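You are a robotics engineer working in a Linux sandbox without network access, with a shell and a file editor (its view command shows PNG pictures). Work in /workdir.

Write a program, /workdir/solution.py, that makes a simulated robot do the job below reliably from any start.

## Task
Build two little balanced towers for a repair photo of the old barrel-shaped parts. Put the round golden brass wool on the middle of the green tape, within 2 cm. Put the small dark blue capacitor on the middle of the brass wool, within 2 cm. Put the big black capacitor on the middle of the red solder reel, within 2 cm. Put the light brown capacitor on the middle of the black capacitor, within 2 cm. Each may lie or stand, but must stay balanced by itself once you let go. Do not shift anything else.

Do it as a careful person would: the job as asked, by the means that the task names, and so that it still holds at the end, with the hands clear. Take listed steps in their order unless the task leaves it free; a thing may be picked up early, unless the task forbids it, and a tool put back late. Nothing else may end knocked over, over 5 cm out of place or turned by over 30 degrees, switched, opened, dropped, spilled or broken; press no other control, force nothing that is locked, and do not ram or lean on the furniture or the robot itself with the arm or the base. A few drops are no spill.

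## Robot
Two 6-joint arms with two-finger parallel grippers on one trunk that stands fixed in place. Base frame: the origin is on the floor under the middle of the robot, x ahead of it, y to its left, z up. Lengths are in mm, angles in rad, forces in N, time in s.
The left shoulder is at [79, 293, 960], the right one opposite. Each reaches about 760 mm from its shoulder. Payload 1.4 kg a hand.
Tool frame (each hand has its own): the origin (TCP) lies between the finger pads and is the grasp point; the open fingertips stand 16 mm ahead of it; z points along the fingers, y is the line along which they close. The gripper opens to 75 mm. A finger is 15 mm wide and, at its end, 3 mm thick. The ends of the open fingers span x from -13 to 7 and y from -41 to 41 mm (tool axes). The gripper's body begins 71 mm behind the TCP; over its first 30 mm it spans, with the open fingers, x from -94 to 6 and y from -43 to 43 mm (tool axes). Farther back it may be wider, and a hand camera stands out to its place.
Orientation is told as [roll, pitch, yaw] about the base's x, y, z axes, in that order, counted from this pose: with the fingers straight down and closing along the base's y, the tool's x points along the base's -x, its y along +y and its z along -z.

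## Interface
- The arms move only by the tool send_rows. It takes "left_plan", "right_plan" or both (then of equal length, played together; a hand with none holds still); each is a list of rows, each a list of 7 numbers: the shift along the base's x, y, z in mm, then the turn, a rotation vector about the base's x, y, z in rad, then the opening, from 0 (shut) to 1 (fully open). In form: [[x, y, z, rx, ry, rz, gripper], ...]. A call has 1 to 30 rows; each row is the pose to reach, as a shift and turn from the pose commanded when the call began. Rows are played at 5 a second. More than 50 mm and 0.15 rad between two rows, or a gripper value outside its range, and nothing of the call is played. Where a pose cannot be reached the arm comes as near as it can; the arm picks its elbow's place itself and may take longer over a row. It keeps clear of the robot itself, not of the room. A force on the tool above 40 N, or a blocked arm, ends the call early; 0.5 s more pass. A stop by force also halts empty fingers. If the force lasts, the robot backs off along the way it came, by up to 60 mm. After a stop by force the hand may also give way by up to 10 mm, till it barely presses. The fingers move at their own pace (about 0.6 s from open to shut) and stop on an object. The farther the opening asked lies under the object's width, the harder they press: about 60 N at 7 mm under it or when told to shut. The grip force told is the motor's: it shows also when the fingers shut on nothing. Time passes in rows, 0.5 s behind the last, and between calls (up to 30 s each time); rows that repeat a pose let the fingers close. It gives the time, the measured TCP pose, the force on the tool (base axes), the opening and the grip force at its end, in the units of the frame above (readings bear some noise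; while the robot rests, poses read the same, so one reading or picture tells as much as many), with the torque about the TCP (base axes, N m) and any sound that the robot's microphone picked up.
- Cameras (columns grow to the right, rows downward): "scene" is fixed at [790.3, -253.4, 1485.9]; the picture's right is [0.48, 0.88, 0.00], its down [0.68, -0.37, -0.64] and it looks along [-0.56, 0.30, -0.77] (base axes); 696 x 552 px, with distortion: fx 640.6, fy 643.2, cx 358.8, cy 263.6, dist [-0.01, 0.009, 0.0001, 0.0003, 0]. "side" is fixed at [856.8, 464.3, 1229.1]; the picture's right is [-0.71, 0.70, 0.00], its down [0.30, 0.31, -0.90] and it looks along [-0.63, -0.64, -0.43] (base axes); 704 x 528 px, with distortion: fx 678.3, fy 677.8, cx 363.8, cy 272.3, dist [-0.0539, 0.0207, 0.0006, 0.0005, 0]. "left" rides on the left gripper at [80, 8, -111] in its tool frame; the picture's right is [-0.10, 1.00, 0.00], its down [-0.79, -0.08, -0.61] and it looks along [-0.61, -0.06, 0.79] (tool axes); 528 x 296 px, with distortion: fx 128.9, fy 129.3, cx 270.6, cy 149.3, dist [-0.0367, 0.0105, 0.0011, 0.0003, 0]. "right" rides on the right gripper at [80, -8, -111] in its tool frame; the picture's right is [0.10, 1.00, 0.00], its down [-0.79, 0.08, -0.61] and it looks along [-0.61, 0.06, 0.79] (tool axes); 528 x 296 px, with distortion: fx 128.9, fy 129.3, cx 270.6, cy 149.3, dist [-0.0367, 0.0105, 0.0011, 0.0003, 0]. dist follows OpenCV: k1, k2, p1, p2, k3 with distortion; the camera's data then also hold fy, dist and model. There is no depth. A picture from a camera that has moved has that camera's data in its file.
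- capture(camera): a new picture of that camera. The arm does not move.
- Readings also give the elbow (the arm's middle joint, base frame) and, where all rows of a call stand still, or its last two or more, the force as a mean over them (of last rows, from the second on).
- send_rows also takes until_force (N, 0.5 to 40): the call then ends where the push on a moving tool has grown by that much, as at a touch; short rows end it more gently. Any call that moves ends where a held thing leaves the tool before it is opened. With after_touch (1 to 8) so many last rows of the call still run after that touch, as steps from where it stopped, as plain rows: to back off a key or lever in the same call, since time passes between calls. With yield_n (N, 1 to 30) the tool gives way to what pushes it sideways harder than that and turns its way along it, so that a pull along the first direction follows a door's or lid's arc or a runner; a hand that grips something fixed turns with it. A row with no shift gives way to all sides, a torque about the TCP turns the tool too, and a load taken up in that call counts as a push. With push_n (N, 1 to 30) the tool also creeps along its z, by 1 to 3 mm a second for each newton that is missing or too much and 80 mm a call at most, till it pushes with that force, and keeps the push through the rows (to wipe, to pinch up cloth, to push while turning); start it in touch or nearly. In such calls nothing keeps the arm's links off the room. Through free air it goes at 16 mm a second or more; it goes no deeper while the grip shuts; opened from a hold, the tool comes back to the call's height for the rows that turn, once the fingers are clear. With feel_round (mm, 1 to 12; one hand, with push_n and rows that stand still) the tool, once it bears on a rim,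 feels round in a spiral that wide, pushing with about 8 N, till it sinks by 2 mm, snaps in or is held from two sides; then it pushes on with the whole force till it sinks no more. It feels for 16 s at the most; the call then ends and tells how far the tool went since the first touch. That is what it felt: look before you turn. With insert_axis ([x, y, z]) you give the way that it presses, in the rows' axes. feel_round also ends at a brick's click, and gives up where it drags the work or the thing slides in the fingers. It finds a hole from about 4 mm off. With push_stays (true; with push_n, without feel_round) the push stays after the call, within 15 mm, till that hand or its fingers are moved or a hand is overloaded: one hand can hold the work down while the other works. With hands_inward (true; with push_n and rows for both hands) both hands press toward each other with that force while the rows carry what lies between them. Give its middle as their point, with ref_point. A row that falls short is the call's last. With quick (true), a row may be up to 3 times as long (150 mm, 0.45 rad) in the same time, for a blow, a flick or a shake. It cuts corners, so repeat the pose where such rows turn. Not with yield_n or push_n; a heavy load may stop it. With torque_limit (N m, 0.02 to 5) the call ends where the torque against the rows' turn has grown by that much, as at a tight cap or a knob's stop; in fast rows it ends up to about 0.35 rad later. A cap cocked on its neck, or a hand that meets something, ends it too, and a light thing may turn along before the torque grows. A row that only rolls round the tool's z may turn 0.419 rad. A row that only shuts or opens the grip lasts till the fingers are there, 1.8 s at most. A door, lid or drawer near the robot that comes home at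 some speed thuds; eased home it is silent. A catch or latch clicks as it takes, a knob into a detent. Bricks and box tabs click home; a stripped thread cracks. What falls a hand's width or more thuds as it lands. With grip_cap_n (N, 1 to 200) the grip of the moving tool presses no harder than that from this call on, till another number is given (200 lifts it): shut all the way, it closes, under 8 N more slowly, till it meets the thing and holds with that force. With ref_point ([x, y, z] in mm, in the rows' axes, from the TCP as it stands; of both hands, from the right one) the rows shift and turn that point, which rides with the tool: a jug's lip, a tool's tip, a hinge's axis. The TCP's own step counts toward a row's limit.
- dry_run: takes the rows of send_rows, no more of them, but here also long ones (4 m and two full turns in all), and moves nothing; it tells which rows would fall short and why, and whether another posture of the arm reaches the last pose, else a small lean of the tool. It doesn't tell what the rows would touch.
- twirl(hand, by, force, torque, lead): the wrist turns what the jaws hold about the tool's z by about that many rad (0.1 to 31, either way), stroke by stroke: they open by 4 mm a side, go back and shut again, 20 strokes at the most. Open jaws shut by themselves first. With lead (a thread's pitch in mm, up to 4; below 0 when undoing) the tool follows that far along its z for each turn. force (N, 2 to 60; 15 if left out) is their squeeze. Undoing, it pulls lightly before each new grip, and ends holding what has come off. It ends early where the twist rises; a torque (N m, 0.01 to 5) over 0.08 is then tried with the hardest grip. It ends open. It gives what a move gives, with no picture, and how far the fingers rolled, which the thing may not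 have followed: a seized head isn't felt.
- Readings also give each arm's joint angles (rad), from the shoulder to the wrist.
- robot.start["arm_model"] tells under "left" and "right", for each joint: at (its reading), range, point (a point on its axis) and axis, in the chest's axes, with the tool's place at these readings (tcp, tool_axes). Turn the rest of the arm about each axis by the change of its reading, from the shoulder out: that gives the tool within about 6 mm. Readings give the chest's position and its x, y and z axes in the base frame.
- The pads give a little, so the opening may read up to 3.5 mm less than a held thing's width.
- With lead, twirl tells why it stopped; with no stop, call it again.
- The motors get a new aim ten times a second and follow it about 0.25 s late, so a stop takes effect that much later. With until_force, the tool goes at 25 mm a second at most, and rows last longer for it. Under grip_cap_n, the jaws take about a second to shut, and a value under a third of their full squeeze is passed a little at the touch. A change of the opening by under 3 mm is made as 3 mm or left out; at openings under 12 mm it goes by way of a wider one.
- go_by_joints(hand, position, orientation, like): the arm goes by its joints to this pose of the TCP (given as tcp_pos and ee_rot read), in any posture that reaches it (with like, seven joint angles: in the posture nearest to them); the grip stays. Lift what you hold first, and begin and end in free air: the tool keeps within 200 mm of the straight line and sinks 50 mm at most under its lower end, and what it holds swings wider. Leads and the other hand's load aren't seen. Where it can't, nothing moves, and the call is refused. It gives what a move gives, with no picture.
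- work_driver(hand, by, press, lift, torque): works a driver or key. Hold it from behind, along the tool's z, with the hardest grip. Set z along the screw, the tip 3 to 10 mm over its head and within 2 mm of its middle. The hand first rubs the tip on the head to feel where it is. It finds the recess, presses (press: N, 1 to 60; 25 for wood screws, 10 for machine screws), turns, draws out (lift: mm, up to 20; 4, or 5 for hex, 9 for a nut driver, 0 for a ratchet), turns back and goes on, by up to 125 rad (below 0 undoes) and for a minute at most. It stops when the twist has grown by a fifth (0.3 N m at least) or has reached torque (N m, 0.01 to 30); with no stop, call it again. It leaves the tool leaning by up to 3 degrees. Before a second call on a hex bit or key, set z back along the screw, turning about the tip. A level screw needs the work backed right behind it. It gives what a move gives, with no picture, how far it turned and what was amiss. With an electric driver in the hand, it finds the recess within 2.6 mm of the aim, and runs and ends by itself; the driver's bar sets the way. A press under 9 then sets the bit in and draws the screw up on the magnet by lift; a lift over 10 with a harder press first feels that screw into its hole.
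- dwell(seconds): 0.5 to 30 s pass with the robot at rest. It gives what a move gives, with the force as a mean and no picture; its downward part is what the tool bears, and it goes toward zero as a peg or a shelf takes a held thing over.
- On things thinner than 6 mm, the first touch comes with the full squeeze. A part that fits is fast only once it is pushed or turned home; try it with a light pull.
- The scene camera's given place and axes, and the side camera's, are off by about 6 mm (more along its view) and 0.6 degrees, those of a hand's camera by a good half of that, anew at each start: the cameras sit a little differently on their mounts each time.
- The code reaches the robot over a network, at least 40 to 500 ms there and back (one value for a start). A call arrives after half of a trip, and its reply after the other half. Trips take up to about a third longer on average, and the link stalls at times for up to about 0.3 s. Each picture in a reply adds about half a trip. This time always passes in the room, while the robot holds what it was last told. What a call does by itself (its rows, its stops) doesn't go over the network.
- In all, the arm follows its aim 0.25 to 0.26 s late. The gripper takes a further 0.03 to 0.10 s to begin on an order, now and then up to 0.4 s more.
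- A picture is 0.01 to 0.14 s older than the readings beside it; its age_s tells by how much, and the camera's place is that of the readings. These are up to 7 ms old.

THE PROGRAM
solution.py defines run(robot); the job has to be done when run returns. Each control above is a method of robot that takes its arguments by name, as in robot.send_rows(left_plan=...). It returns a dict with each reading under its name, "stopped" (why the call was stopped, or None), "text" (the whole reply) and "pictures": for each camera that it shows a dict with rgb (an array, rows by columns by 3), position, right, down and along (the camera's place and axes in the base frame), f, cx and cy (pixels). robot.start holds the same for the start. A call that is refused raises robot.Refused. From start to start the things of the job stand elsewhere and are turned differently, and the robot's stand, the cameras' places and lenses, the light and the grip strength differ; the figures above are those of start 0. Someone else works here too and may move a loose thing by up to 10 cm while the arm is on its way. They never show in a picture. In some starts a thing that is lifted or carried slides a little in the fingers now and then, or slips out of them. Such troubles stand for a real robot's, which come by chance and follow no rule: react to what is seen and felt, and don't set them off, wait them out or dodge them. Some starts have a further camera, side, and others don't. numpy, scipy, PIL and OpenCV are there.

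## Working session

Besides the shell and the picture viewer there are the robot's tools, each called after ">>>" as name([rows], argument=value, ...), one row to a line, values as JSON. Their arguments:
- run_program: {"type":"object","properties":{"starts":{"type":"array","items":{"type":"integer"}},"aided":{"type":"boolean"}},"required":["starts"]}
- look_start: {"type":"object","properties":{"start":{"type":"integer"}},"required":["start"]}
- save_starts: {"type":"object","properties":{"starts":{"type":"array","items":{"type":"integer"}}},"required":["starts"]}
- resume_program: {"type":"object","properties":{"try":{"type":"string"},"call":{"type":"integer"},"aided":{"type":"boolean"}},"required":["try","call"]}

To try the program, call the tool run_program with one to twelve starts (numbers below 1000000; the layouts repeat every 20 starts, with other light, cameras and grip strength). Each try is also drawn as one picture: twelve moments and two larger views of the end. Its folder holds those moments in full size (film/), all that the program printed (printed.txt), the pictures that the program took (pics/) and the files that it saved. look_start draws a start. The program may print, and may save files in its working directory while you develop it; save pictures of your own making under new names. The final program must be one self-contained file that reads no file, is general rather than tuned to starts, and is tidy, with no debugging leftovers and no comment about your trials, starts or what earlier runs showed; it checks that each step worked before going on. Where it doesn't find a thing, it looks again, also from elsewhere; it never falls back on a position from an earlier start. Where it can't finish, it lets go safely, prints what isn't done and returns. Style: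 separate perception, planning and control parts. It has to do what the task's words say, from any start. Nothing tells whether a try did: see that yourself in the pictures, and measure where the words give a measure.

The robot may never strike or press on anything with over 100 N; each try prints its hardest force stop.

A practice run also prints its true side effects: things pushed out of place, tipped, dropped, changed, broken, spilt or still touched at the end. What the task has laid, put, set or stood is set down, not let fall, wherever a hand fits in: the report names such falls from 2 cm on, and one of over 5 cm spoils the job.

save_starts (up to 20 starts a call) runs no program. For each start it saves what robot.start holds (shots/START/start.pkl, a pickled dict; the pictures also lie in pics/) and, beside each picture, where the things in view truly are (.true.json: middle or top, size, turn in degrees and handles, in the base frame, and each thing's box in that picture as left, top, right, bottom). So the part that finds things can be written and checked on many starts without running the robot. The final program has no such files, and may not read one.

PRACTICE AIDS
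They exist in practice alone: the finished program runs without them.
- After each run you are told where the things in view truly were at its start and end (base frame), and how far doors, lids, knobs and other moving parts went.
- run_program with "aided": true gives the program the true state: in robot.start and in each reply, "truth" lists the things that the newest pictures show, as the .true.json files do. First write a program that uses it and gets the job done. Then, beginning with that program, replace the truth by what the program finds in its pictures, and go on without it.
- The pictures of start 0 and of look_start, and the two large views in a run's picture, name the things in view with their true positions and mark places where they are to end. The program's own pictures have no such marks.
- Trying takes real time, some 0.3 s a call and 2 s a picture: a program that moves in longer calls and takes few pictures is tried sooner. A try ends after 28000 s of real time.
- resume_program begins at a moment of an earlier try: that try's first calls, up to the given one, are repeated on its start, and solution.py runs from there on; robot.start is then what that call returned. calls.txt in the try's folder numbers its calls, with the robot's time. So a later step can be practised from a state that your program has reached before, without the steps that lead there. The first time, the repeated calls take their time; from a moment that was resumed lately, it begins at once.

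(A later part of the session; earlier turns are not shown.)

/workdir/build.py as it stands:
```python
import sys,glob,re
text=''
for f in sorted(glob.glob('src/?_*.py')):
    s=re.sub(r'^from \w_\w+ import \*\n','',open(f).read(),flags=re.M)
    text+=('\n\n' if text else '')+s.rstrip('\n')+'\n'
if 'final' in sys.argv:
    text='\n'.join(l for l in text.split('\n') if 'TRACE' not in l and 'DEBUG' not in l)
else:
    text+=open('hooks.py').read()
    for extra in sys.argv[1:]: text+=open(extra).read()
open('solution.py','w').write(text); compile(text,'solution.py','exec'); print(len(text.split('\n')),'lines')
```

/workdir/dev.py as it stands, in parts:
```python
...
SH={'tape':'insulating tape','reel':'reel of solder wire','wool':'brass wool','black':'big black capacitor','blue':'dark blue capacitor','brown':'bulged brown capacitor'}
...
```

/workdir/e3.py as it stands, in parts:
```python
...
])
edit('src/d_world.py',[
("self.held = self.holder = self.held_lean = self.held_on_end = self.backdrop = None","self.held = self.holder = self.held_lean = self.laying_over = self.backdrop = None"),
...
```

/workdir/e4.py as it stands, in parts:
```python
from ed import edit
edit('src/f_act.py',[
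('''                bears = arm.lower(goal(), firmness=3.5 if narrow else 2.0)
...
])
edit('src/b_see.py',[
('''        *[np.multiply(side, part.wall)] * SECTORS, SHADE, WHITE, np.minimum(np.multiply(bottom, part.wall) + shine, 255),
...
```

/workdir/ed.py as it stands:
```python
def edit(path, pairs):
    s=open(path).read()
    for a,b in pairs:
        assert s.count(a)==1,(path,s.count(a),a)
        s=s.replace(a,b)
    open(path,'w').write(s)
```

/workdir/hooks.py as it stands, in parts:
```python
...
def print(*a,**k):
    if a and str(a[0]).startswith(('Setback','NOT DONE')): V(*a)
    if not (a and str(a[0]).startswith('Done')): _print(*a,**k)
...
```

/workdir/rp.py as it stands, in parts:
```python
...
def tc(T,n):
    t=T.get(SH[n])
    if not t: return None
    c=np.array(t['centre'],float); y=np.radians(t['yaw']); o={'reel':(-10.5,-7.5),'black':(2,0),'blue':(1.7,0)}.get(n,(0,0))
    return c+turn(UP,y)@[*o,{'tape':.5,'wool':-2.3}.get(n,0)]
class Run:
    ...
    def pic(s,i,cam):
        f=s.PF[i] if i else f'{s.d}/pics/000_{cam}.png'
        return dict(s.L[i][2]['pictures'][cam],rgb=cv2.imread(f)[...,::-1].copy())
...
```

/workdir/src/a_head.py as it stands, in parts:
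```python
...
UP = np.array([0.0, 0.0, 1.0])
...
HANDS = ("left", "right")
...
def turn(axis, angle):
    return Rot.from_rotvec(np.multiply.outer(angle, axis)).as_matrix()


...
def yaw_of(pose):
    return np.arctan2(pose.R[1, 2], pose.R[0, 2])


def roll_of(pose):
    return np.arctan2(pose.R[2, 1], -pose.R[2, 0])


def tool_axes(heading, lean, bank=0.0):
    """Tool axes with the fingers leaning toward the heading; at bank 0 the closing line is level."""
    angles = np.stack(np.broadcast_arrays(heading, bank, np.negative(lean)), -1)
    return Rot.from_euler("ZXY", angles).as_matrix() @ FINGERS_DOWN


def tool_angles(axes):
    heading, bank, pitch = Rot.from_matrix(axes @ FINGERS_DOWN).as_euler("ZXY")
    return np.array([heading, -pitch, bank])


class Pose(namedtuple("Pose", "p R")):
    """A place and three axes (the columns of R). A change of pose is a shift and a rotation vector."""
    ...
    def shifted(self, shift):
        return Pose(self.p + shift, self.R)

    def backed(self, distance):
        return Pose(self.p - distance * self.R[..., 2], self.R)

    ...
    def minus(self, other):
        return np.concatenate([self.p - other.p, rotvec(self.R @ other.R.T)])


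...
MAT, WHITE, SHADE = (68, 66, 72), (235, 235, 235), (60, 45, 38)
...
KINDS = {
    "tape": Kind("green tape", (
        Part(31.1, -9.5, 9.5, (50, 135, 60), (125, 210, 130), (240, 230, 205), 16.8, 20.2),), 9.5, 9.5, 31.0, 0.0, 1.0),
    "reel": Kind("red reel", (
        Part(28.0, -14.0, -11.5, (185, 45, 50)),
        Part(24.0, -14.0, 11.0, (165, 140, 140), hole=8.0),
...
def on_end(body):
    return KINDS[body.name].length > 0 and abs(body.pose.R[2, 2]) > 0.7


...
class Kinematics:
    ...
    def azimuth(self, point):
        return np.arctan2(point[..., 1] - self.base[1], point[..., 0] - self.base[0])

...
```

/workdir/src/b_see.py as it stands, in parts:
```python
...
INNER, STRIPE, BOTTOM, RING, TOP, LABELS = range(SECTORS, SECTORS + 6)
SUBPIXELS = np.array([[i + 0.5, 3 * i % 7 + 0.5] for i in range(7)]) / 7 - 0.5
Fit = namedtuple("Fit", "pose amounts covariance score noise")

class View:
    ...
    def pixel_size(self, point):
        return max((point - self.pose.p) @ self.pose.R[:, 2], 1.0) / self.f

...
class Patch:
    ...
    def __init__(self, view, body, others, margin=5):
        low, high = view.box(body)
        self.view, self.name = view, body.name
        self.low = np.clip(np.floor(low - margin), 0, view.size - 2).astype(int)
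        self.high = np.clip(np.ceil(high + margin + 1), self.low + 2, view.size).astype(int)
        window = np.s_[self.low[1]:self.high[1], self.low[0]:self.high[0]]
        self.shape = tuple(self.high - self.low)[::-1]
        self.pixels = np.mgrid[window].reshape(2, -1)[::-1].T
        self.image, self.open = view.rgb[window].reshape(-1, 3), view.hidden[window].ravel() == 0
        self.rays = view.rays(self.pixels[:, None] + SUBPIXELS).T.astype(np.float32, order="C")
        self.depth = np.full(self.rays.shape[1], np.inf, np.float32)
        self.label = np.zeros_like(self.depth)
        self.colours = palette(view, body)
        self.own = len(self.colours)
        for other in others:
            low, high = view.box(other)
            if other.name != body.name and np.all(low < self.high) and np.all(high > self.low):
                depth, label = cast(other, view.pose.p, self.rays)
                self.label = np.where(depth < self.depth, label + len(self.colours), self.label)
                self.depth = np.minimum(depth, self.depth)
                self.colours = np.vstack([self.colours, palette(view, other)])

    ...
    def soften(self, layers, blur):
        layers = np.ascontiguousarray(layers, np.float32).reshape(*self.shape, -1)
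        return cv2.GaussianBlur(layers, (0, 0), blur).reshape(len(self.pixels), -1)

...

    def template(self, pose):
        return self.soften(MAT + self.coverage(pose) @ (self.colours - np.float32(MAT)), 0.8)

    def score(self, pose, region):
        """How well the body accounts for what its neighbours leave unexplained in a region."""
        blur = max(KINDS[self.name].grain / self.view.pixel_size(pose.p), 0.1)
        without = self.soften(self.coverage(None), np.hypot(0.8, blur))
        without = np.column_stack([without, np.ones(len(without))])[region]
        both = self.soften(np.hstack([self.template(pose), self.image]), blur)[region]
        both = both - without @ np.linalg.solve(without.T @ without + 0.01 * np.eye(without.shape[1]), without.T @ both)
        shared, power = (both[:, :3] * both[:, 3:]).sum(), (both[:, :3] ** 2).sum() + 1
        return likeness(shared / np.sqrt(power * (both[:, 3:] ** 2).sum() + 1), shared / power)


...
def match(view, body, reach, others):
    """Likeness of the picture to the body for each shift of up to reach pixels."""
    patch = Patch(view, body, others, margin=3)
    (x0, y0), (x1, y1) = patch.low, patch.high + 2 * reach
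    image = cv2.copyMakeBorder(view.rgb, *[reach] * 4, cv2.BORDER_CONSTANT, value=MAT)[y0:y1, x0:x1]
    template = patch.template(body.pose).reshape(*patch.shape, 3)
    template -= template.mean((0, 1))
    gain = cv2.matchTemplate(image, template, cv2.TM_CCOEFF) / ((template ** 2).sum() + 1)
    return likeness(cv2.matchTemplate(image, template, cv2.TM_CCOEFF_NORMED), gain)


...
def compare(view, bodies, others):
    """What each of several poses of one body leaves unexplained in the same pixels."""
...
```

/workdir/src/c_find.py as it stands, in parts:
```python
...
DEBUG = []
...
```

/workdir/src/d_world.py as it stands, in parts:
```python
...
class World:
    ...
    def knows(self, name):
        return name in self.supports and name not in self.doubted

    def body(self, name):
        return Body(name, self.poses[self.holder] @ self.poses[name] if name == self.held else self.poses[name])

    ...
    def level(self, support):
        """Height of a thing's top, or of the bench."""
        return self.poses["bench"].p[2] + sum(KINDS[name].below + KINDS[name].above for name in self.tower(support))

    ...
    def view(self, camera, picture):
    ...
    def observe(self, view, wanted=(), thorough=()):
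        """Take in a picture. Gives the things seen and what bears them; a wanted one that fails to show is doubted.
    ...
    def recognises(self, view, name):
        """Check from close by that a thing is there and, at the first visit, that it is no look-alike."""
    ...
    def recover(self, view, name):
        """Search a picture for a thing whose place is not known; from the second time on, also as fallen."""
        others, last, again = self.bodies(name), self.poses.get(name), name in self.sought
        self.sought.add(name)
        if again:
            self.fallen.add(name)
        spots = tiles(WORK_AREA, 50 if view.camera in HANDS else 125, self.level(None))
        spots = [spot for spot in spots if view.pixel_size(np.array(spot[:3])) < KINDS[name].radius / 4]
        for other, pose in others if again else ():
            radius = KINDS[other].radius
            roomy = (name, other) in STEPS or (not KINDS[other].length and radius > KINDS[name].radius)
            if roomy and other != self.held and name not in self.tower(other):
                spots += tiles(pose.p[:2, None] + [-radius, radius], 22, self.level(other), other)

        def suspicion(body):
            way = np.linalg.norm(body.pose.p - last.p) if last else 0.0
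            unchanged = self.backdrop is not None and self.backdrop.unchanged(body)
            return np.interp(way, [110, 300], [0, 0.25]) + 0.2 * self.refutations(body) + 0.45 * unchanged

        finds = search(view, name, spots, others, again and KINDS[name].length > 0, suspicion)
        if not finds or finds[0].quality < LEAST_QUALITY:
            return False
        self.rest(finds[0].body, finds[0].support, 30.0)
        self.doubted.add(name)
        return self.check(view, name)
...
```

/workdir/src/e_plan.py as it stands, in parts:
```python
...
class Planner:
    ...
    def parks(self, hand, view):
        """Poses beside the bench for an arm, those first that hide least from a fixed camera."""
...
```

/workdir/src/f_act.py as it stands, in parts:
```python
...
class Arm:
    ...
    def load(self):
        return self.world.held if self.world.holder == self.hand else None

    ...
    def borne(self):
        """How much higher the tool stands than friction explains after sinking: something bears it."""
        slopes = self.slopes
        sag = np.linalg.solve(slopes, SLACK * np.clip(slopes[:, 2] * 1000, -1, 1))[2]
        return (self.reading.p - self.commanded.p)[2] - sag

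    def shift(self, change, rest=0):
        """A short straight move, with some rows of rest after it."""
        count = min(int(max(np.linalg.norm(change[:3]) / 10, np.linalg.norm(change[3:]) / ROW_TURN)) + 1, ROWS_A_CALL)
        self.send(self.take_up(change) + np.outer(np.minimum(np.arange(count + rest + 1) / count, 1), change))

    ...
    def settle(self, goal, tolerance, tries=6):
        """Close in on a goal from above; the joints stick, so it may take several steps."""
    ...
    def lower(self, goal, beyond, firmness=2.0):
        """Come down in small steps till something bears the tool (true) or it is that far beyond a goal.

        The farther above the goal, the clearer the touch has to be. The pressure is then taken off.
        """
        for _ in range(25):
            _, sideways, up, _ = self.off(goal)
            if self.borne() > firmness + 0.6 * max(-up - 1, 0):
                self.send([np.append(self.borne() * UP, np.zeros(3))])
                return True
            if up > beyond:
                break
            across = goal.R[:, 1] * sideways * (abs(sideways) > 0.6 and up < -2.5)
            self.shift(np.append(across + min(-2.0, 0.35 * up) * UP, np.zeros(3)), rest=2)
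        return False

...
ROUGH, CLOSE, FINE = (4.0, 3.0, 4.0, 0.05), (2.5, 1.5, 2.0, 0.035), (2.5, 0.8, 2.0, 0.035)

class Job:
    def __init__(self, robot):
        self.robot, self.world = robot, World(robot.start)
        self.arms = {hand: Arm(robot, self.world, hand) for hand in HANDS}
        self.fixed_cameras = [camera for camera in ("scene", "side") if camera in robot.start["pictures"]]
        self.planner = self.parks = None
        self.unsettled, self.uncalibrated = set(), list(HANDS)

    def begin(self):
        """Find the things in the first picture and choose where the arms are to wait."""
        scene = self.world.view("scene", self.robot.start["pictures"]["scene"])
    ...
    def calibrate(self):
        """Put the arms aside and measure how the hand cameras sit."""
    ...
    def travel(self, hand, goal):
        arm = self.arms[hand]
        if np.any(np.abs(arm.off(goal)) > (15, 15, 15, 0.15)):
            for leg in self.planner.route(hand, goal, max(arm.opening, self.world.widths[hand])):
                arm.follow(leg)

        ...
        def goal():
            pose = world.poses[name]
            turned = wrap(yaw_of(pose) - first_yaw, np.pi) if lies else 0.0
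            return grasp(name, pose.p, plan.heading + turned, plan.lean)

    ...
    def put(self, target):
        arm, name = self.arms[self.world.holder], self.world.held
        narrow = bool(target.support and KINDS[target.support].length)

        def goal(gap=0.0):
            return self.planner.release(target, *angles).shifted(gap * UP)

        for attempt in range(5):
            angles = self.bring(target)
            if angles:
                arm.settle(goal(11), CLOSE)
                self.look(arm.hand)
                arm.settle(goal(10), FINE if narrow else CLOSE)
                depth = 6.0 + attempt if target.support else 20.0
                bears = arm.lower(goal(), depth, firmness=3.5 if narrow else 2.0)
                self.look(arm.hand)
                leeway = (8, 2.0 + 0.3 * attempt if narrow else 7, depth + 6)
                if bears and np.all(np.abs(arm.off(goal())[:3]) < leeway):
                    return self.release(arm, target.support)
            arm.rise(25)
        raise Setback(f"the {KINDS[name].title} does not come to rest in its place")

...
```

View /workdir/v/m.png

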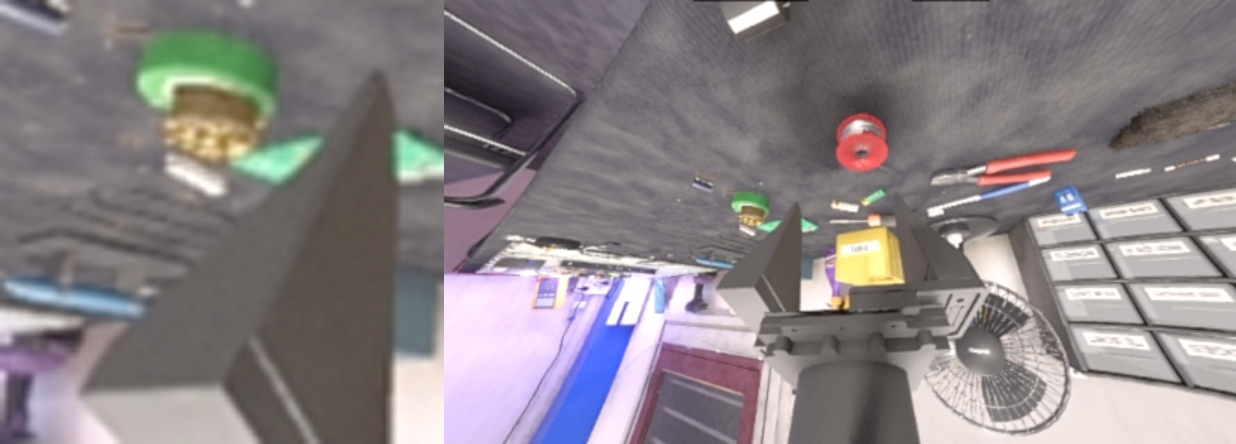

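```bash
cd /workdir; export OMP_NUM_THREADS=1 OPENBLAS_NUM_THREADS=1; python3 - <<'E'
from ed import edit
edit('src/d_world.py',[("""        spots = [spot for spot in spots if view.pixel_size(np.array(spot[:3])) < KINDS[name].radius / 4]
        for other""","""        for other"""),
("""self.level(other), other)

""","""self.level(other), other)
        spots = [spot for spot in spots if view.pixel_size(np.array(spot[:3])) < KINDS[name].radius / 4]

""")])
edit('src/b_see.py',[("""    def template(self, pose):
        return self.soften(MAT + self.coverage(pose) @ (self.colours - np.float32(MAT)), 0.8)
""","""    def template(self, pose):
        \"\"\"The pixels to expect, and the mix of colours in which to compare them with a picture.

        With its stripe out of sight, a tinted barrel differs from the mat by little but its tint.
        \"\"\"
        coverage = self.coverage(pose)
        plain = self.name in TINTED and coverage[:, STRIPE].sum() < 0.04 * coverage[:, :self.own].sum()
        mix = np.float32(np.eye(3) - plain * DIM / 3)
        return self.soften(MAT + coverage @ (self.colours - np.float32(MAT)), 0.8) @ mix, mix
"""),
("""        both = self.soften(np.hstack([self.template(pose), self.image]), blur)[region]
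""","""        template, mix = self.template(pose)
        both = self.soften(np.hstack([template, self.image @ mix]), blur)[region]
"""),
("""    image = cv2.copyMakeBorder(view.rgb, *[reach] * 4, cv2.BORDER_CONSTANT, value=MAT)[y0:y1, x0:x1]
    template = patch.template(body.pose).reshape(*patch.shape, 3)
    template -= template.mean((0, 1))
""","""    template, mix = patch.template(body.pose)
    image = cv2.copyMakeBorder(view.rgb, *[reach] * 4, cv2.BORDER_CONSTANT, value=MAT)[y0:y1, x0:x1] @ mix
    template = (template - template.mean(0)).reshape(*patch.shape, 3)
"""),
("""Fit = namedtuple""","""TINTED, DIM = {"blue"}, 0.75
Fit = namedtuple""")])
E
grep -n "template(" src/*.py; cat > t_rec.py <<'E'
from rp import *
import os,b_see,c_find
exec(os.environ.get('PATCH',''))
def TR(w,view,name,res,sur):
    if name==N and sys._getframe(2).f_code.co_name!='oddness' and os.environ.get('V'): print('     roll %4.0f yaw %4.0f sc %.2f sur %.1f nz %.1f'%(np.degrees(roll_of(res.pose)),np.degrees(yaw_of(res.pose)),res.score,sur,res.noise),res.amounts[:3])
d_world.TRACE=TR
for a in sys.argv[1:]:
    d,i,N=a.split(':'); i=int(i); r=Run('runs/'+d); w=pickle.load(open(f'at/{d}_{i}.pkl','rb')); cam=r.L[i][1]['camera']; v=w.view(cam,r.pic(i,cam)); T=r.T[i]
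    ok=w.recognises(v,N) if cam in HANDS else (w.observe(v,[N],[N]),w.backdrop and w.backdrop.compare(v),w.knows(N) or w.recover(v,N))[2]
    off=np.mean([w.poses[n].p-tc(T,n) for n in KINDS if n!=N and w.knows(n)],0)
    print(a,cam,ok,'err',w.poses[N].p-tc(T,N)-off,'roll %.0f yaw %.0f'%(np.degrees(roll_of(w.poses[N])),np.degrees(yaw_of(w.poses[N]))),'true',T[SH[N]]['tilt'],T[SH[N]]['yaw'],'END'*int(on_end(w.body(N))),np.round(c_find.DEBUG[-1:],2).tolist())
E
V=1 python3 t_rec.py 031_start57:408:blue; python3 t_rec.py 031_start57:{406,412,417,440}:blue
```

```text
src/b_see.py:169:    def template(self, pose):
src/b_see.py:184:        template, mix = self.template(pose)
src/b_see.py:209:    template, mix = patch.template(body.pose)
     roll   46 yaw   14 sc 0.00 sur 8.8 nz 7.0 [-4.7 -0.3 31.8]
     roll   45 yaw   38 sc 0.60 sur 6.7 nz 8.2 [-10.8   1.8  -2.3]
     roll   -0 yaw    5 sc 0.00 sur 1.0 nz 6.8 [-0.  -2.5 -3. ]
     roll   91 yaw   10 sc 0.66 sur 9.4 nz 6.4 [-2.5 -1.1  4.7]
     roll  -45 yaw    7 sc 0.23 sur 0.8 nz 5.9 [-1.8 -1.5 -5.5]
     roll  135 yaw    8 sc 0.68 sur 0.9 nz 5.9 [-1.9 -0.9  2.7]
     roll  -90 yaw   10 sc 0.70 sur 1.8 nz 6.3 [-2.9 -0.5 17.6]
     roll -180 yaw   10 sc 0.65 sur 2.8 nz 5.9 [-1.9  0.  11.9]
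     roll -135 yaw    7 sc 0.65 sur 4.1 nz 6.3 [-2.3 -0.3 12.1]
     roll  -46 yaw -166 sc -0.00 sur 4.0 nz 6.1 [-3.9 -0.6 10.5]
     roll  -90 yaw -165 sc 0.71 sur 1.1 nz 5.6 [-3.6 -0.5  6.1]
     roll   -0 yaw -170 sc -0.00 sur 2.0 nz 6.3 [ 2.4 -2.7 -9.6]
     roll -135 yaw -165 sc 0.72 sur 1.8 nz 6.0 [-3.7 -0.7  5.1]
     roll   44 yaw -165 sc 0.09 sur 3.2 nz 6.0 [-3.6 -0.6  2.8]
     roll -180 yaw -165 sc 0.72 sur 2.2 nz 5.9 [-3.6 -0.6  9.3]
     roll   90 yaw -165 sc 0.73 sur 0.5 nz 5.9 [-3.6 -0.8  2.2]
     roll  135 yaw -165 sc 0.72 sur 1.6 nz 5.9 [-3.7 -0.7  5.4]
031_start57:408:blue right True err [ 0.2  1.1 -0.1] roll -180 yaw -165 true 135 -166.0  [[0.6, 0.39, -0.05, -0.13, 0.0, 1.68]]
031_start57:406:blue scene True err [-0.3  4.9 -0.1] roll 45 yaw 13 true 135 -166.0  [[0.71, 0.08, -0.12, 0.26, 0.0, 2.63]]
031_start57:412:blue right True err [ 1.5  0.2 -0. ] roll -90 yaw -167 true 135 -166.0  [[0.71, 0.08, -0.12, 0.26, 0.0, 2.63]]
031_start57:417:blue right False err [-1.5 -9.5  4.3] roll -10 yaw 85 true 135 -166.0 END [[0.71, 0.08, -0.12, 0.26, 0.0, 2.63]]
031_start57:440:blue right True err [ 0.9  0.  -0.1] roll -90 yaw -171 true 135 -173.0  [[0.71, 0.08, -0.12, 0.26, 0.0, 2.63]]
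```

```bash
cd /workdir; python3 - <<'E'
import pickle,glob,numpy as np
np.set_printoptions(precision=1,suppress=True,linewidth=200)
for f in sorted(glob.glob('runs/031_*/low.pkl')):
    o=pickle.load(open(f,'rb')); print(f[5:16],*['| m%d up %s ok %d y %.1f'%(m,np.array(o[m])[:,3],np.array(o[m])[:,4].sum(),np.abs(np.array(o[m])[:,2]).mean()) for m in(0,2)])
# wool's true creep in each cycle
for d in sorted(glob.glob('runs/031_*')):
    L,_=pickle.load(open(d+'/log.pkl','rb')); last=None; out=[]
    for i,e in enumerate(L):
        for t in e[2].get('truth') or []:
            if t['name']=='brass wool' and i>60:
                c=t['centre']
                if last and c!=last: out.append((i,[int(a-b) for a,b in zip(c,last)]))
                last=c
    print(d,out[:22])
E
```

```text
031_start51 | m0 up [-1.4 -1.3 -1.2 -1.7 -1.5 -1.5] ok 6 y 0.4 | m2 up [-1.9 -2.1 -1.3 -1.  -1.2 -0.7] ok 2 y 0.5
031_start52 | m0 up [-2.9 -2.7 -2.6 -2.6 -2.1 -2.1] ok 6 y 0.4 | m2 up [-3.  -2.9 -2.9 -2.1 -2.2 -1.9] ok 3 y 0.7
031_start53 | m0 up [-4.2 -4.4  7.8  8.7  7.7  9.3] ok 2 y 0.6 | m2 up [-4.   1.7  9.6  6.1  8.1  6.7] ok 2 y 0.2
031_start54 | m0 up [-1.6 -2.9 -3.2 -3.2 -5.2 -5.3] ok 6 y 0.3 | m2 up [-2.7 -4.1 -4.1 -4.  -5.5 -5.9] ok 2 y 0.3
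031_start56 | m0 up [-0.  -0.4 -0.2 -0.2  0.1  0.1] ok 6 y 0.6 | m2 up [-0.2 -1.3 -0.5 -2.3  0.  -0.5] ok 4 y 1.6
031_start57 | m0 up [-0.2  0.2 -0.2 -0.2  0.3 -0.2] ok 6 y 0.4 | m2 up [0.2 0.3 0.8 0.9 1.7 2.2] ok 1 y 0.4
runs/031_start51 [(82, [0, 1, 0]), (84, [1, 0, 0]), (90, [1, 1, 0]), (154, [1, 0, 0]), (170, [0, 0, 1]), (171, [-1, 0, 0]), (172, [1, 0, 0]), (173, [0, 0, -1]), (186, [1, 1, 0]), (221, [1, 0, 0]), (239, [0, 0, 1]), (240, [0, 0, -1]), (241, [0, 1, 0]), (280, [1, 0, 0]), (292, [0, 0, 1]), (294, [-1, 0, 0]), (298, [1, 0, -1]), (299, [-1, 0, 1]), (301, [1, 0, -1]), (325, [0, 0, 1]), (329, [0, 0, -1]), (331, [0, 1, 0])]
runs/031_start52 [(62, [0, 1, 0]), (124, [1, 0, 0]), (174, [1, 0, 0]), (176, [0, 1, 0]), (193, [1, 0, 0]), (235, [1, 0, 0]), (258, [0, 1, 0]), (278, [1, 0, 0]), (312, [1, 0, 0])]
runs/031_start53 [(72, [1, 0, 0]), (77, [1, 0, 0]), (83, [1, 1, 0]), (87, [1, 0, 0]), (88, [2, 0, 0]), (90, [1, 0, 0]), (91, [2, 1, 0]), (92, [2, 0, 0]), (93, [2, 0, 0]), (101, [1, 0, 0]), (118, [0, 1, 0]), (119, [1, 0, 0]), (121, [1, 0, 0]), (124, [1, 0, 0]), (128, [1, 0, 0]), (131, [1, 0, 0]), (133, [1, 1, 0]), (135, [1, 0, 0]), (136, [1, 0, 0]), (137, [2, 0, 0]), (138, [1, 1, 0]), (139, [2, 0, 0])]
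runs/031_start54 [(62, [1, 1, 1]), (64, [0, -1, -1]), (71, [0, 1, 0]), (103, [0, 0, 1]), (104, [0, 0, -1]), (148, [1, 0, 0]), (211, [1, 1, 0]), (276, [1, 0, 0]), (313, [0, 1, 0]), (325, [1, 0, 0]), (367, [1, 0, 0]), (376, [0, 1, 0]), (377, [0, -1, 0]), (388, [0, 1, 0])]
runs/031_start56 [(72, [1, 1, 0]), (101, [1, 0, 0]), (135, [0, 1, 0]), (162, [1, 0, 0]), (230, [0, 1, 0]), (233, [1, 0, 0]), (286, [1, 0, 0])]
runs/031_start57 [(64, [1, 0, 0]), (65, [0, 1, 1]), (67, [0, -1, -1]), (72, [1, 1, 1]), (74, [-1, -1, -1]), (83, [0, 0, 1]), (85, [0, 0, -1]), (88, [0, 1, 0]), (96, [1, 0, 0]), (104, [1, 0, 0]), (169, [1, 0, 0]), (198, [1, 0, 0]), (223, [0, 1, 0]), (237, [1, 0, 0]), (267, [1, 0, 0]), (304, [1, 0, 0]), (306, [1, 0, 0]), (319, [0, 1, 0]), (322, [0, 0, 1]), (323, [0, 0, -1]), (326, [1, 0, 0]), (335, [1, 0, 0])]
```

```bash
cd /workdir; cat > x_low.py <<'E'

# experiment: lower in free air, with and without correcting the drift ahead
def lower2(self,goal,mode):
    for _ in range(25):
        ahead,sideways,up,_=self.off(goal)
        if up>-1: break
        down=min(-2.0,0.35*up)
        s=sideways*(abs(sideways)>0.6 and up<-2.5)
        a={0:0,1:np.clip(ahead,down,-down)*(abs(ahead)>.6 and up<-5),2:np.clip(ahead,.5*down,-.5*down)*(abs(ahead)>.6 and up<-3.5)}[mode]
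        self.shift(np.append(turn(UP,tool_angles(goal.R)[0])@[a,s,down],np.zeros(3)),rest=2)
def carry_out(s):
    s.calibrate(); rng=np.random.default_rng(int(s.world.poses['wool'].p[0])); out={0:[],1:[],2:[]}
    for k in range(8):
        hand=HANDS[k%2]; arm=s.arms[hand]; p=np.array([rng.uniform(450,610),rng.uniform(20,200)*(1-k%2*2),900.])
        g=Pose(p,tool_axes(s.world.kinematics[hand].azimuth(p)+rng.normal(0,.15),np.interp(p[0],[450,610],[.25,.7])))
        for m in range(3):
            s.travel(hand,g.backed(36).shifted(rng.normal(0,6,3))); arm.shift(g.backed(36).shifted(rng.normal(0,3,3)).minus(arm.pose))
            arm.settle(g.shifted(20*UP),CLOSE); g=g.shifted(rng.normal(0,1,3)); arm.settle(g.shifted(11*UP),CLOSE); g=g.shifted(rng.normal(0,.6,3)); arm.settle(g.shifted(10*UP),CLOSE)
            pre=arm.off(g)[0]; lower2(arm,g,m); out[m].append((pre,*arm.off(g)[:3],arm.borne()))
        s.travel(hand,s.parks[hand][0])
    pickle.dump(out,open('low.pkl','wb'))
Job.carry_out=carry_out
Job.report=lambda s:None
E
python3 build.py x_low.py
```

```text
1768 lines
```

>>> run_program(starts=[58,59,50])

```text
start 58: the program ran to its end; ended at 285 s after 183 calls; force stops 0; side effects: none; picture: runs/032_start58/film.png
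truly, at the start (base frame, mm): brass wool middle [366.0, -155.0, 794.0], turned 109.0 degrees; insulating tape middle [489.0, -106.0, 789.0], turned 1.0 degrees; dark blue capacitor middle [311.0, -60.0, 788.0], turned 130.0 degrees; big black capacitor middle [443.0, 29.0, 791.0], turned -127.0 degrees; reel of solder wire middle [458.0, 174.0, 794.0], turned -51.0 degrees; bulged brown capacitor middle [333.0, 162.0, 789.0], turned 25.0 degrees; green penlight cell middle [590.0, 80.0, 787.0], turned -66.0 degrees; white penlight cell middle [598.0, 18.0, 787.0], turned -138.0 degrees; cement resistor middle [600.0, -270.0, 784.0], turned -20.0 degrees; pliers middle [597.0, 261.0, 788.0], turned -106.0 degrees; green timing board middle [630.0, -160.0, 785.0], turned -90.0 degrees; cross screwdriver middle [675.0, 35.0, 795.0], turned -107.0 degrees; flux brush middle [685.0, 250.0, 788.0], turned -77.0 degrees
truly, at the end (base frame, mm): brass wool middle [366.0, -155.0, 794.0], turned 109.0 degrees; insulating tape middle [489.0, -106.0, 789.0], turned 1.0 degrees; dark blue capacitor middle [311.0, -60.0, 788.0], turned 130.0 degrees; big black capacitor middle [443.0, 29.0, 791.0], turned -127.0 degrees; reel of solder wire middle [458.0, 174.0, 794.0], turned -51.0 degrees; bulged brown capacitor middle [333.0, 162.0, 789.0], turned 25.0 degrees; dusting brush middle [587.0, 490.0, 788.0], turned -89.0 degrees; pliers middle [597.0, 261.0, 788.0], turned -106.0 degrees; sponge middle [560.0, 690.0, 796.0]; cement resistor middle [600.0, -270.0, 784.0], turned -20.0 degrees; soldering iron cord middle [663.0, -421.0, 786.0]
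truly, parts that move: desk fan speed dial turns from 0 (shut) to 120 (open) degrees: 0 at the start, 0 to 0 on the way, 0 at the end; desk fan vanes turns from 0 (shut) to 180 (open) degrees: 0 at the start, 0 to 0 on the way, 0 at the end; flux remover spray trigger turns from 0 (shut) to 20 (open) degrees: -0 at the start, -0 to -0 on the way, -0 at the end

start 59: the program ran to its end; ended at 284 s after 192 calls; force stops 0; side effects: none; picture: runs/032_start59/film.png
truly, at the start (base frame, mm): brass wool middle [458.0, 30.0, 794.0], turned -77.0 degrees; insulating tape middle [541.0, -112.0, 789.0], turned 61.0 degrees; dark blue capacitor middle [360.0, -36.0, 788.0], turned -118.0 degrees; big black capacitor middle [500.0, 185.0, 791.0], turned 94.0 degrees; reel of solder wire middle [570.0, 67.0, 794.0], turned -97.0 degrees; bulged brown capacitor middle [429.0, 87.0, 789.0], turned 16.0 degrees; pliers middle [647.0, 261.0, 788.0], turned -106.0 degrees; green penlight cell middle [640.0, 80.0, 787.0], turned -66.0 degrees; white penlight cell middle [648.0, 18.0, 787.0], turned -138.0 degrees; green timing board middle [680.0, -160.0, 785.0], turned -90.0 degrees; cement resistor middle [650.0, -270.0, 784.0], turned -20.0 degrees; flux brush middle [735.0, 250.0, 788.0], turned -77.0 degrees; dusting brush middle [637.0, 490.0, 788.0], turned -89.0 degrees; cross screwdriver middle [725.0, 35.0, 795.0], turned -107.0 degrees
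truly, at the end (base frame, mm): brass wool middle [458.0, 30.0, 794.0], turned -77.0 degrees; insulating tape middle [541.0, -112.0, 789.0], turned 61.0 degrees; dark blue capacitor middle [360.0, -36.0, 788.0], turned -118.0 degrees; big black capacitor middle [500.0, 185.0, 791.0], turned 94.0 degrees; reel of solder wire middle [570.0, 67.0, 794.0], turned -97.0 degrees; bulged brown capacitor middle [429.0, 87.0, 789.0], turned 16.0 degrees; dusting brush middle [637.0, 490.0, 788.0], turned -89.0 degrees
truly, parts that move: test socket switch turns from -12 (shut) to 12 (open) degrees: 12 at the start, 12 to 12 on the way, 12 at the end; desk fan speed dial turns from 0 (shut) to 120 (open) degrees: 0 at the start, 0 to 0 on the way, 0 at the end; desk fan vanes turns from 0 (shut) to 180 (open) degrees: 0 at the start, 0 to 0 on the way, 0 at the end; flux remover spray trigger turns from 0 (shut) to 20 (open) degrees: -0 at the start, -0 to -0 on the way, -0 at the end; soldering station switch turns from -12 (shut) to 12 (open) degrees: -12 at the start, -12 to -12 on the way, -12 at the end

start 50: the program ran to its end; ended at 268 s after 185 calls; force stops 0; side effects: none; picture: runs/032_start50/film.png
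truly, at the start (base frame, mm): brass wool middle [446.0, -247.0, 794.0], turned 83.0 degrees; insulating tape middle [586.0, -163.0, 789.0], turned 117.0 degrees; dark blue capacitor middle [504.0, -71.0, 788.0], turned 172.0 degrees; big black capacitor middle [570.0, 72.0, 791.0], turned -143.0 degrees; reel of solder wire middle [602.0, 0.0, 794.0], turned -90.0 degrees; bulged brown capacitor middle [466.0, 91.0, 789.0], turned 22.0 degrees
truly, at the end (base frame, mm): brass wool middle [446.0, -247.0, 794.0], turned 83.0 degrees; insulating tape middle [586.0, -163.0, 789.0], turned 117.0 degrees; dark blue capacitor middle [504.0, -71.0, 788.0], turned 172.0 degrees; big black capacitor middle [570.0, 72.0, 791.0], turned -143.0 degrees; reel of solder wire middle [602.0, 0.0, 794.0], turned -90.0 degrees; bulged brown capacitor middle [466.0, 91.0, 789.0], turned 22.0 degrees
truly, parts that move: desk fan speed dial turns from 0 (shut) to 120 (open) degrees: 0 at the start, 0 to 0 on the way, 0 at the end; desk fan vanes turns from 0 (shut) to 180 (open) degrees: 0 at the start, 0 to 0 on the way, 0 at the end; flux remover spray trigger turns from 0 (shut) to 20 (open) degrees: -0 at the start, -0 to -0 on the way, -0 at the end
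```

```bash
cd /workdir; python3 build.py final; python3 - <<'E'
import pickle,glob,numpy as np
np.set_printoptions(precision=2,suppress=True,linewidth=200)
O=[pickle.load(open(f,'rb')) for f in sorted(glob.glob('runs/032_*/low.pkl'))]
for m in range(3):
    a=np.vstack([o[m] for o in O]); print(m,len(a),'mean',a.mean(0),'sd',a.std(0),'max',np.abs(a).max(0)); print(np.sort(a[:,1]).round(1))
E
```

```text
1655 lines
0 24 mean [ 0.19  1.86 -0.07  0.95 -0.95] sd [0.88 1.74 0.47 1.34 3.45] max [2.42 7.73 0.97 3.75 8.12]
[-0.8 -0.4  0.4  0.5  0.5  0.7  0.7  0.8  0.9  1.2  1.4  1.4  1.4  1.9  2.2  2.3  2.5  2.6  2.7  3.3  3.4  3.6  4.   7.7]
1 24 mean [ 0.3   1.04 -0.09  1.22 -2.21] sd [1.2  0.91 0.48 1.29 3.98] max [ 2.28  2.54  1.18  4.47 11.39]
[-1.1 -0.4 -0.3 -0.1  0.3  0.3  0.6  0.7  0.8  1.   1.   1.1  1.1  1.1  1.4  1.5  1.5  1.6  1.9  2.   2.   2.1  2.4  2.5]
2 24 mean [ 0.12  0.91 -0.09  0.64 -0.17] sd [0.85 1.   0.4  0.91 3.93] max [ 2.2   3.16  0.89  2.46 10.69]
[-2.5 -0.   0.1  0.2  0.5  0.6  0.6  0.7  0.7  0.7  0.8  0.8  0.9  1.   1.1  1.2  1.3  1.4  1.5  1.6  1.7  1.7  2.4  3.2]
```

```bash
cd /workdir; python3 - <<'E'
from ed import edit
edit('src/f_act.py',[("""        The farther above the goal, the clearer the touch has to be. The pressure is then taken off.
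""","""        The farther above the goal, the clearer the touch has to be. The pressure is then taken off.
        Steering, above all along the arm, would mask a touch, so it ends before the goal.
"""),
("""            _, sideways, up, _ = self.off(goal)
""","""            ahead, sideways, up, _ = self.off(goal)
"""),
("""            across = goal.R[:, 1] * sideways * (abs(sideways) > 0.6 and up < -2.5)
            self.shift(np.append(across + min(-2.0, 0.35 * up) * UP, np.zeros(3)), rest=2)
""","""            drop = max(2.0, -0.35 * up)
            step = np.array([np.clip(ahead, -drop, drop) * (up < -5), sideways * (up < -2.5), -drop])
            step = turn(UP, tool_angles(goal.R)[0]) @ (step * (np.abs(step) > 0.6))
            self.shift(np.append(step, np.zeros(3)), rest=2)
"""),
("""

class Job:""","""
# How far off its middle, ahead and sideways, a thing may be let go on a support with a small top.
LEEWAYS = {"wool": (3.5, 3.0), "black": (8.0, 2.0)}


class Job:"""),
("""                leeway = (8, 2.0 + 0.3 * attempt if narrow else 7, depth + 6)
                if bears and np.all(np.abs(arm.off(goal())[:3]) < leeway):
""","""                ahead, sideways = LEEWAYS.get(target.support, (8.0, 7.0))
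                leeway = (ahead + 0.6 * attempt, sideways + 0.3 * attempt, depth + 6)
                if bears and np.all(np.abs(arm.off(goal())[:3]) < leeway):
""")])
E
sed -n '/^TRIES_A_STEP/,/^class Job/p' src/f_act.py; cat x_drop.py x_slip.py; python3 build.py x_resume.py
```

```text
TRIES_A_STEP, NEAR_MIDDLE = 7, 14.0
ROUGH, CLOSE, FINE = (4.0, 3.0, 4.0, 0.05), (2.5, 1.5, 2.0, 0.035), (2.5, 0.8, 2.0, 0.035)

# How far off its middle, ahead and sideways, a thing may be let go on a support with a small top.
LEEWAYS = {"wool": (3.5, 3.0), "black": (8.0, 2.0)}


class Job:

# fault injection: things slip once while carried, some from higher up and tilted
SLIPPED=set(); INJ={}
_send=Spy.send_rows
def _slip_send(s,**kw):
    h='left' if 'left_plan' in kw else 'right'; rows=kw[h+'_plan']; n=INJ.get('load')
    if n and n not in SLIPPED and len(rows)>=3 and np.hypot(*rows[-1][:2])>25:
        SLIPPED.add(n); rng=np.random.default_rng(int(abs(s.start['left_tcp_pos'][0])*10)+len(SLIPPED))
        if rng.random()<PDROP and n!='wool':
            k=int(rng.integers(2,len(rows)+1)); rows=[list(r) for r in rows[:k]]
            s.r.send_rows(**{h+'_plan':rows})
            y=INJ['arm'].pose.R[:,1]*0.14*rng.choice([1,1,-1])
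            s.r.send_rows(**{h+'_plan':[[0,0,9*i,*(y*i),0] for i in range(1,6)]})
            r=dict(_send(s,**{h+'_plan':[[0]*6+[.6]]*3+[[0]*7]*4})); r['stopped']='slip'; P('INJECT slip',n,np.array(r[h+'_tcp_pos']),'call',len(LOG)); return r
    return _send(s,**kw)
PDROP=1
Spy.send_rows=_slip_send
spy(Arm,'follow',before=lambda s,p:INJ.update(load=s.load,arm=s),after=lambda s,r,p:INJ.clear())
spy(Job,'clear_up',before=lambda s:INJ.clear())
spy(Job,'survey',after=lambda s,r:P('  after survey',{n:(s.world.supports.get(n),s.world.knows(n),str(tc(n)),TRUTH[SH[n]]['tilt'],'err %.0f'%np.linalg.norm(s.world.poses[n].p-tc(n))) for n in KINDS if n in s.world.poses and tc(n) is not None and (not s.world.knows(n) or np.linalg.norm(s.world.poses[n].p-tc(n))>14)}) if not all(map(s.world.knows,KINDS)) or any(tc(n) is not None and np.linalg.norm(s.world.poses[n].p-tc(n))>16 for n in KINDS) else 0)

# fault injection: every thing slips once while carried
SLIPPED=set(); INJ={}
_send=Spy.send_rows
def _slip_send(s,**kw):
    h='left' if 'left_plan' in kw else 'right'; rows=kw[h+'_plan']; n=INJ.get('load')
    if n and n not in SLIPPED and len(rows)>=3 and np.hypot(*rows[-1][:2])>25:
        SLIPPED.add(n); rng=np.random.default_rng(int(abs(s.start['left_tcp_pos'][0])*10)+len(SLIPPED))
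        k=int(rng.integers(2,len(rows)+1)); rows=[list(r) for r in rows[:k]]
        for r in rows[max(k-3,0):]: r[6]=min(1,(2*KINDS[n].radius+8)/75)
        s.r.send_rows(**{h+'_plan':rows})
        r=dict(_send(s,**{h+'_plan':[[0]*7]*3})); r['stopped']='slip'; P('INJECT slip',n,np.array(r[h+'_tcp_pos']),'call',len(LOG)); return r
    return _send(s,**kw)
Spy.send_rows=_slip_send
spy(Arm,'follow',before=lambda s,p:INJ.update(load=s.load),after=lambda s,r,p:INJ.clear())
spy(Job,'clear_up',before=lambda s:INJ.clear())
spy(Job,'survey',after=lambda s,r:P('  after survey',{n:(s.world.supports.get(n),s.world.knows(n),str(tc(n)),TRUTH[SH[n]]['tilt'],'err %.0f'%np.linalg.norm(s.world.poses[n].p-tc(n))) for n in KINDS if n in s.world.poses and tc(n) is not None and (not s.world.knows(n) or np.linalg.norm(s.world.poses[n].p-tc(n))>14)}) if not all(map(s.world.knows,KINDS)) or any(tc(n) is not None and np.linalg.norm(s.world.poses[n].p-tc(n))>16 for n in KINDS) else 0)
1775 lines
```

>>> resume_program(try="026_start215", call=71, aided=true)

```text
start 215: the program ran to its end; ended at 580 s after 175 calls; force stops 0; side effects: none; picture: runs/033_start215/film.png
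truly, at the start (base frame, mm): brass wool middle [513.0, -159.0, 794.0], turned 93.0 degrees; insulating tape middle [558.0, -70.0, 789.0], turned 123.0 degrees; dark blue capacitor middle [390.0, 115.0, 788.0], turned 67.0 degrees; big black capacitor middle [406.0, -68.0, 791.0], turned -43.0 degrees; reel of solder wire middle [550.0, 117.0, 794.0], turned 95.0 degrees; bulged brown capacitor middle [421.0, 8.0, 789.0], turned -118.0 degrees; green penlight cell middle [640.0, 80.0, 787.0], turned -66.0 degrees; white penlight cell middle [648.0, 18.0, 787.0], turned -138.0 degrees; pliers middle [647.0, 261.0, 788.0], turned -106.0 degrees; test socket switch middle [370.0, -750.0, 690.0], turned to 12.0 degrees (shut -12.0, open 12.0); spare cord plug middle [525.0, -754.0, 787.0], turned -90.0 degrees; brass spring middle [407.0, -852.0, 805.0], turned 118.0 degrees
truly, at the end (base frame, mm): brass wool middle [558.0, -70.0, 813.0], turned 92.0 degrees; insulating tape middle [558.0, -70.0, 789.0], turned 123.0 degrees; dark blue capacitor middle [557.0, -71.0, 836.0], turned -150.0 degrees; big black capacitor middle [554.0, 111.0, 819.0], turned -20.0 degrees; reel of solder wire middle [550.0, 117.0, 794.0], turned 95.0 degrees; bulged brown capacitor middle [553.0, 111.0, 839.0], turned -19.0 degrees; dusting brush middle [637.0, 490.0, 788.0], turned -89.0 degrees
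truly, parts that move: test socket switch turns from -12 (shut) to 12 (open) degrees: 12 at the start, 12 to 12 on the way, 12 at the end; flux remover spray trigger turns from 0 (shut) to 20 (open) degrees: -0 at the start, -0 to -0 on the way, -0 at the end; soldering station switch turns from -12 (shut) to 12 (open) degrees: -12 at the start, -12 to -12 on the way, -12 at the end; desk fan speed dial turns from 0 (shut) to 120 (open) degrees: 0 at the start, 0 to 0 on the way, 0 at the end; desk fan vanes turns from 0 (shut) to 180 (open) degrees: 0 at the start, 0 to 0 on the way, 0 at the end
   recover black scene True [409.  -68.2 790.1] None roll 0 true [407.5 -69.4 791. ]
PLAN blue wool ('right', 'cost 0.3 lean 25 head 20', 'wool') call 11
Setback: the dark blue capacitor does not lie as it did.
   recover blue scene True [ 484.2 -101.7  789.3] None roll -45 true [ 484.4 -109.6  788. ]
PLAN blue wool ('right', 'cost 1.9 lean 25 head 21', 'wool') call 15
   recover blue right False
Setback: the dark blue capacitor does not show where it was.
PLAN blue wool ('right', 'cost 2.9 lean 40 head 20', 'wool') call 25
   recover blue right False
Setback: the dark blue capacitor does not show where it was.
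PLAN blue wool ('right', 'cost 4.1 lean 25 head 20', 'wool') call 35
   recover blue right False
Setback: the dark blue capacitor does not show where it was.
PLAN blue wool ('left', 'cost 4.7 lean 40 head -5', 'wool') call 45
   recover blue left False
Setback: the dark blue capacitor does not show where it was.
PLAN blue wool ('right', 'cost 4.8 lean 45 head 20', 'wool') call 55
   laid blue est [1.7 0.6 0.4] true [-3.1 -0.3  0.3] tilt 135 roll 135 known False {'blue': ([556.0, -72.0, 836.0], 135), 'brown': ([421.0, 8.0, 789.0], 0)}
PLAN black reel ('left', 'cost 0.8 lean 25 head -43', 'reel') call 97
   laid black est [-5.3  1.7 -0.2] true [-4.4  1.7  0. ] tilt 0 roll 0 known True {'blue': ([556.0, -72.0, 836.0], 135), 'brown': ([421.0, 8.0, 789.0], 0)}
PLAN brown black ('left', 'cost 0.5 lean 25 head -119', 'black') call 130
   laid brown est [-2.6  0.7  0.1] true [-2.9 -0.3  0. ] tilt 0 roll 0 known True {'blue': ([556.0, -72.0, 836.0], 135), 'brown': ([553.0, 111.0, 839.0], 0)}
```

```bash
cd /workdir; grep -vE "asked|^#[0-9]+ [lr] " runs/033_start215/verb.txt | awk '/PLAN blue/{n++} n>=1 && n<=2' | grep -vE "^      (tape|wool|reel|brown|black) |quality blue (tape|wool|reel)" | cut -c1-170 | awk '/^#/{k=0} {k++; if(k<22) print}' | head -120
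```

```text
PLAN blue wool ('right', 'cost 0.3 lean 25 head 20', 'wool') call 11
PLAN blue wool ('right', 'cost 0.3 lean 25 head 20', 'wool') call 11
#12 capture right
      blue  sc 0.05 sur  1.2 nz  6.0 [ 2.9  0.8 -0.8] [-0.7  3.1 -1.6] sd [0.2 0.3 3.2]
      blue  sc 0.00 sur  0.3 nz  7.0 [ 2.8  0.6 -1.9] [ 0.2  1.  -0.9] sd [0.4 0.4 5.9]
      blue  sc -0.00 sur  0.4 nz  6.2 [ 2.9  0.7 -0.8] [-2.   0.9  1.3] sd [0.3 0.3 3.3]
      blue  sc 0.22 sur  0.4 nz  5.9 [ 2.9  0.7 -1.2] [1.1 2.1 0.9] sd [0.2 0.3 3.1]
      blue  sc 0.02 sur  2.1 nz  6.7 [ 4.1  2.  13.2] [ 9.  -6.8 -1.1] sd [ 0.7  0.6 10.2]
Setback: the dark blue capacitor does not lie as it did.
#14 capture scene
      quality blue None 0.28 [0.78, -0.02, 0.12, -0.93, 0.0, 1.45]
      quality blue None -0.00 [-0.0, -0.05, 0.11, -1.08, 0.0, 1.05]
      quality blue None 0.00 
      quality blue None 0.00 
      quality blue None -0.00 [-0.0, -0.11, 0.18, -1.18, 0.0, 1.0]
      quality blue None -0.00 [-0.0, -0.06, 0.11, -1.09, 0.0, 0.94]
      quality blue None 0.50 [0.76, -0.37, 0.05, 0.83, 0.0, 8.09]
      quality blue None 0.00 
      quality blue None -0.00 [-0.0, -0.2, 0.12, -1.13, 0.0, 1.13]
      quality blue None -0.00 [-0.0, -0.02, 0.18, -1.1, 0.0, 1.04]
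      quality blue None 0.03 [0.55, -1.52, 0.19, -1.07, 0.0, 0.88]
      quality blue None -0.00 [-0.0, 0.77, 0.18, -1.15, 0.0, 1.06]
      quality blue None 0.23 [0.76, 0.13, 0.12, -0.92, 0.0, 1.22]
      quality blue None 0.65 [0.72, 0.18, -0.09, 0.38, 0.0, 2.94]
      quality blue None -0.00 [-0.0, 0.19, 0.93, -1.86, 0.0, 2.89]
      quality blue None 0.04 [0.43, -0.92, 0.11, -0.95, 0.0, 0.56]
   search blue [(0.45, '[ 483.9 -101.7  789.3]', None, ''), (0.3, '[ 486.5 -108.7  789.3]', None, ''), (0.28, '[481.9 -93.9 789.3]', None, ''), (0.23, '[480.1 -94.6 789.3
      blue  sc 0.76 sur  0.1 nz 25.1 [0.4 0.1 9.2] [0.1 1.7 0.6] sd [ 0.6  0.3 12.6]
      quality blue None 0.62 [0.72, 0.22, -0.09, 0.5, 0.0, 3.35]
   recover blue scene True [ 484.2 -101.7  789.3] None roll -45 true [ 484.4 -109.6  788. ]
```

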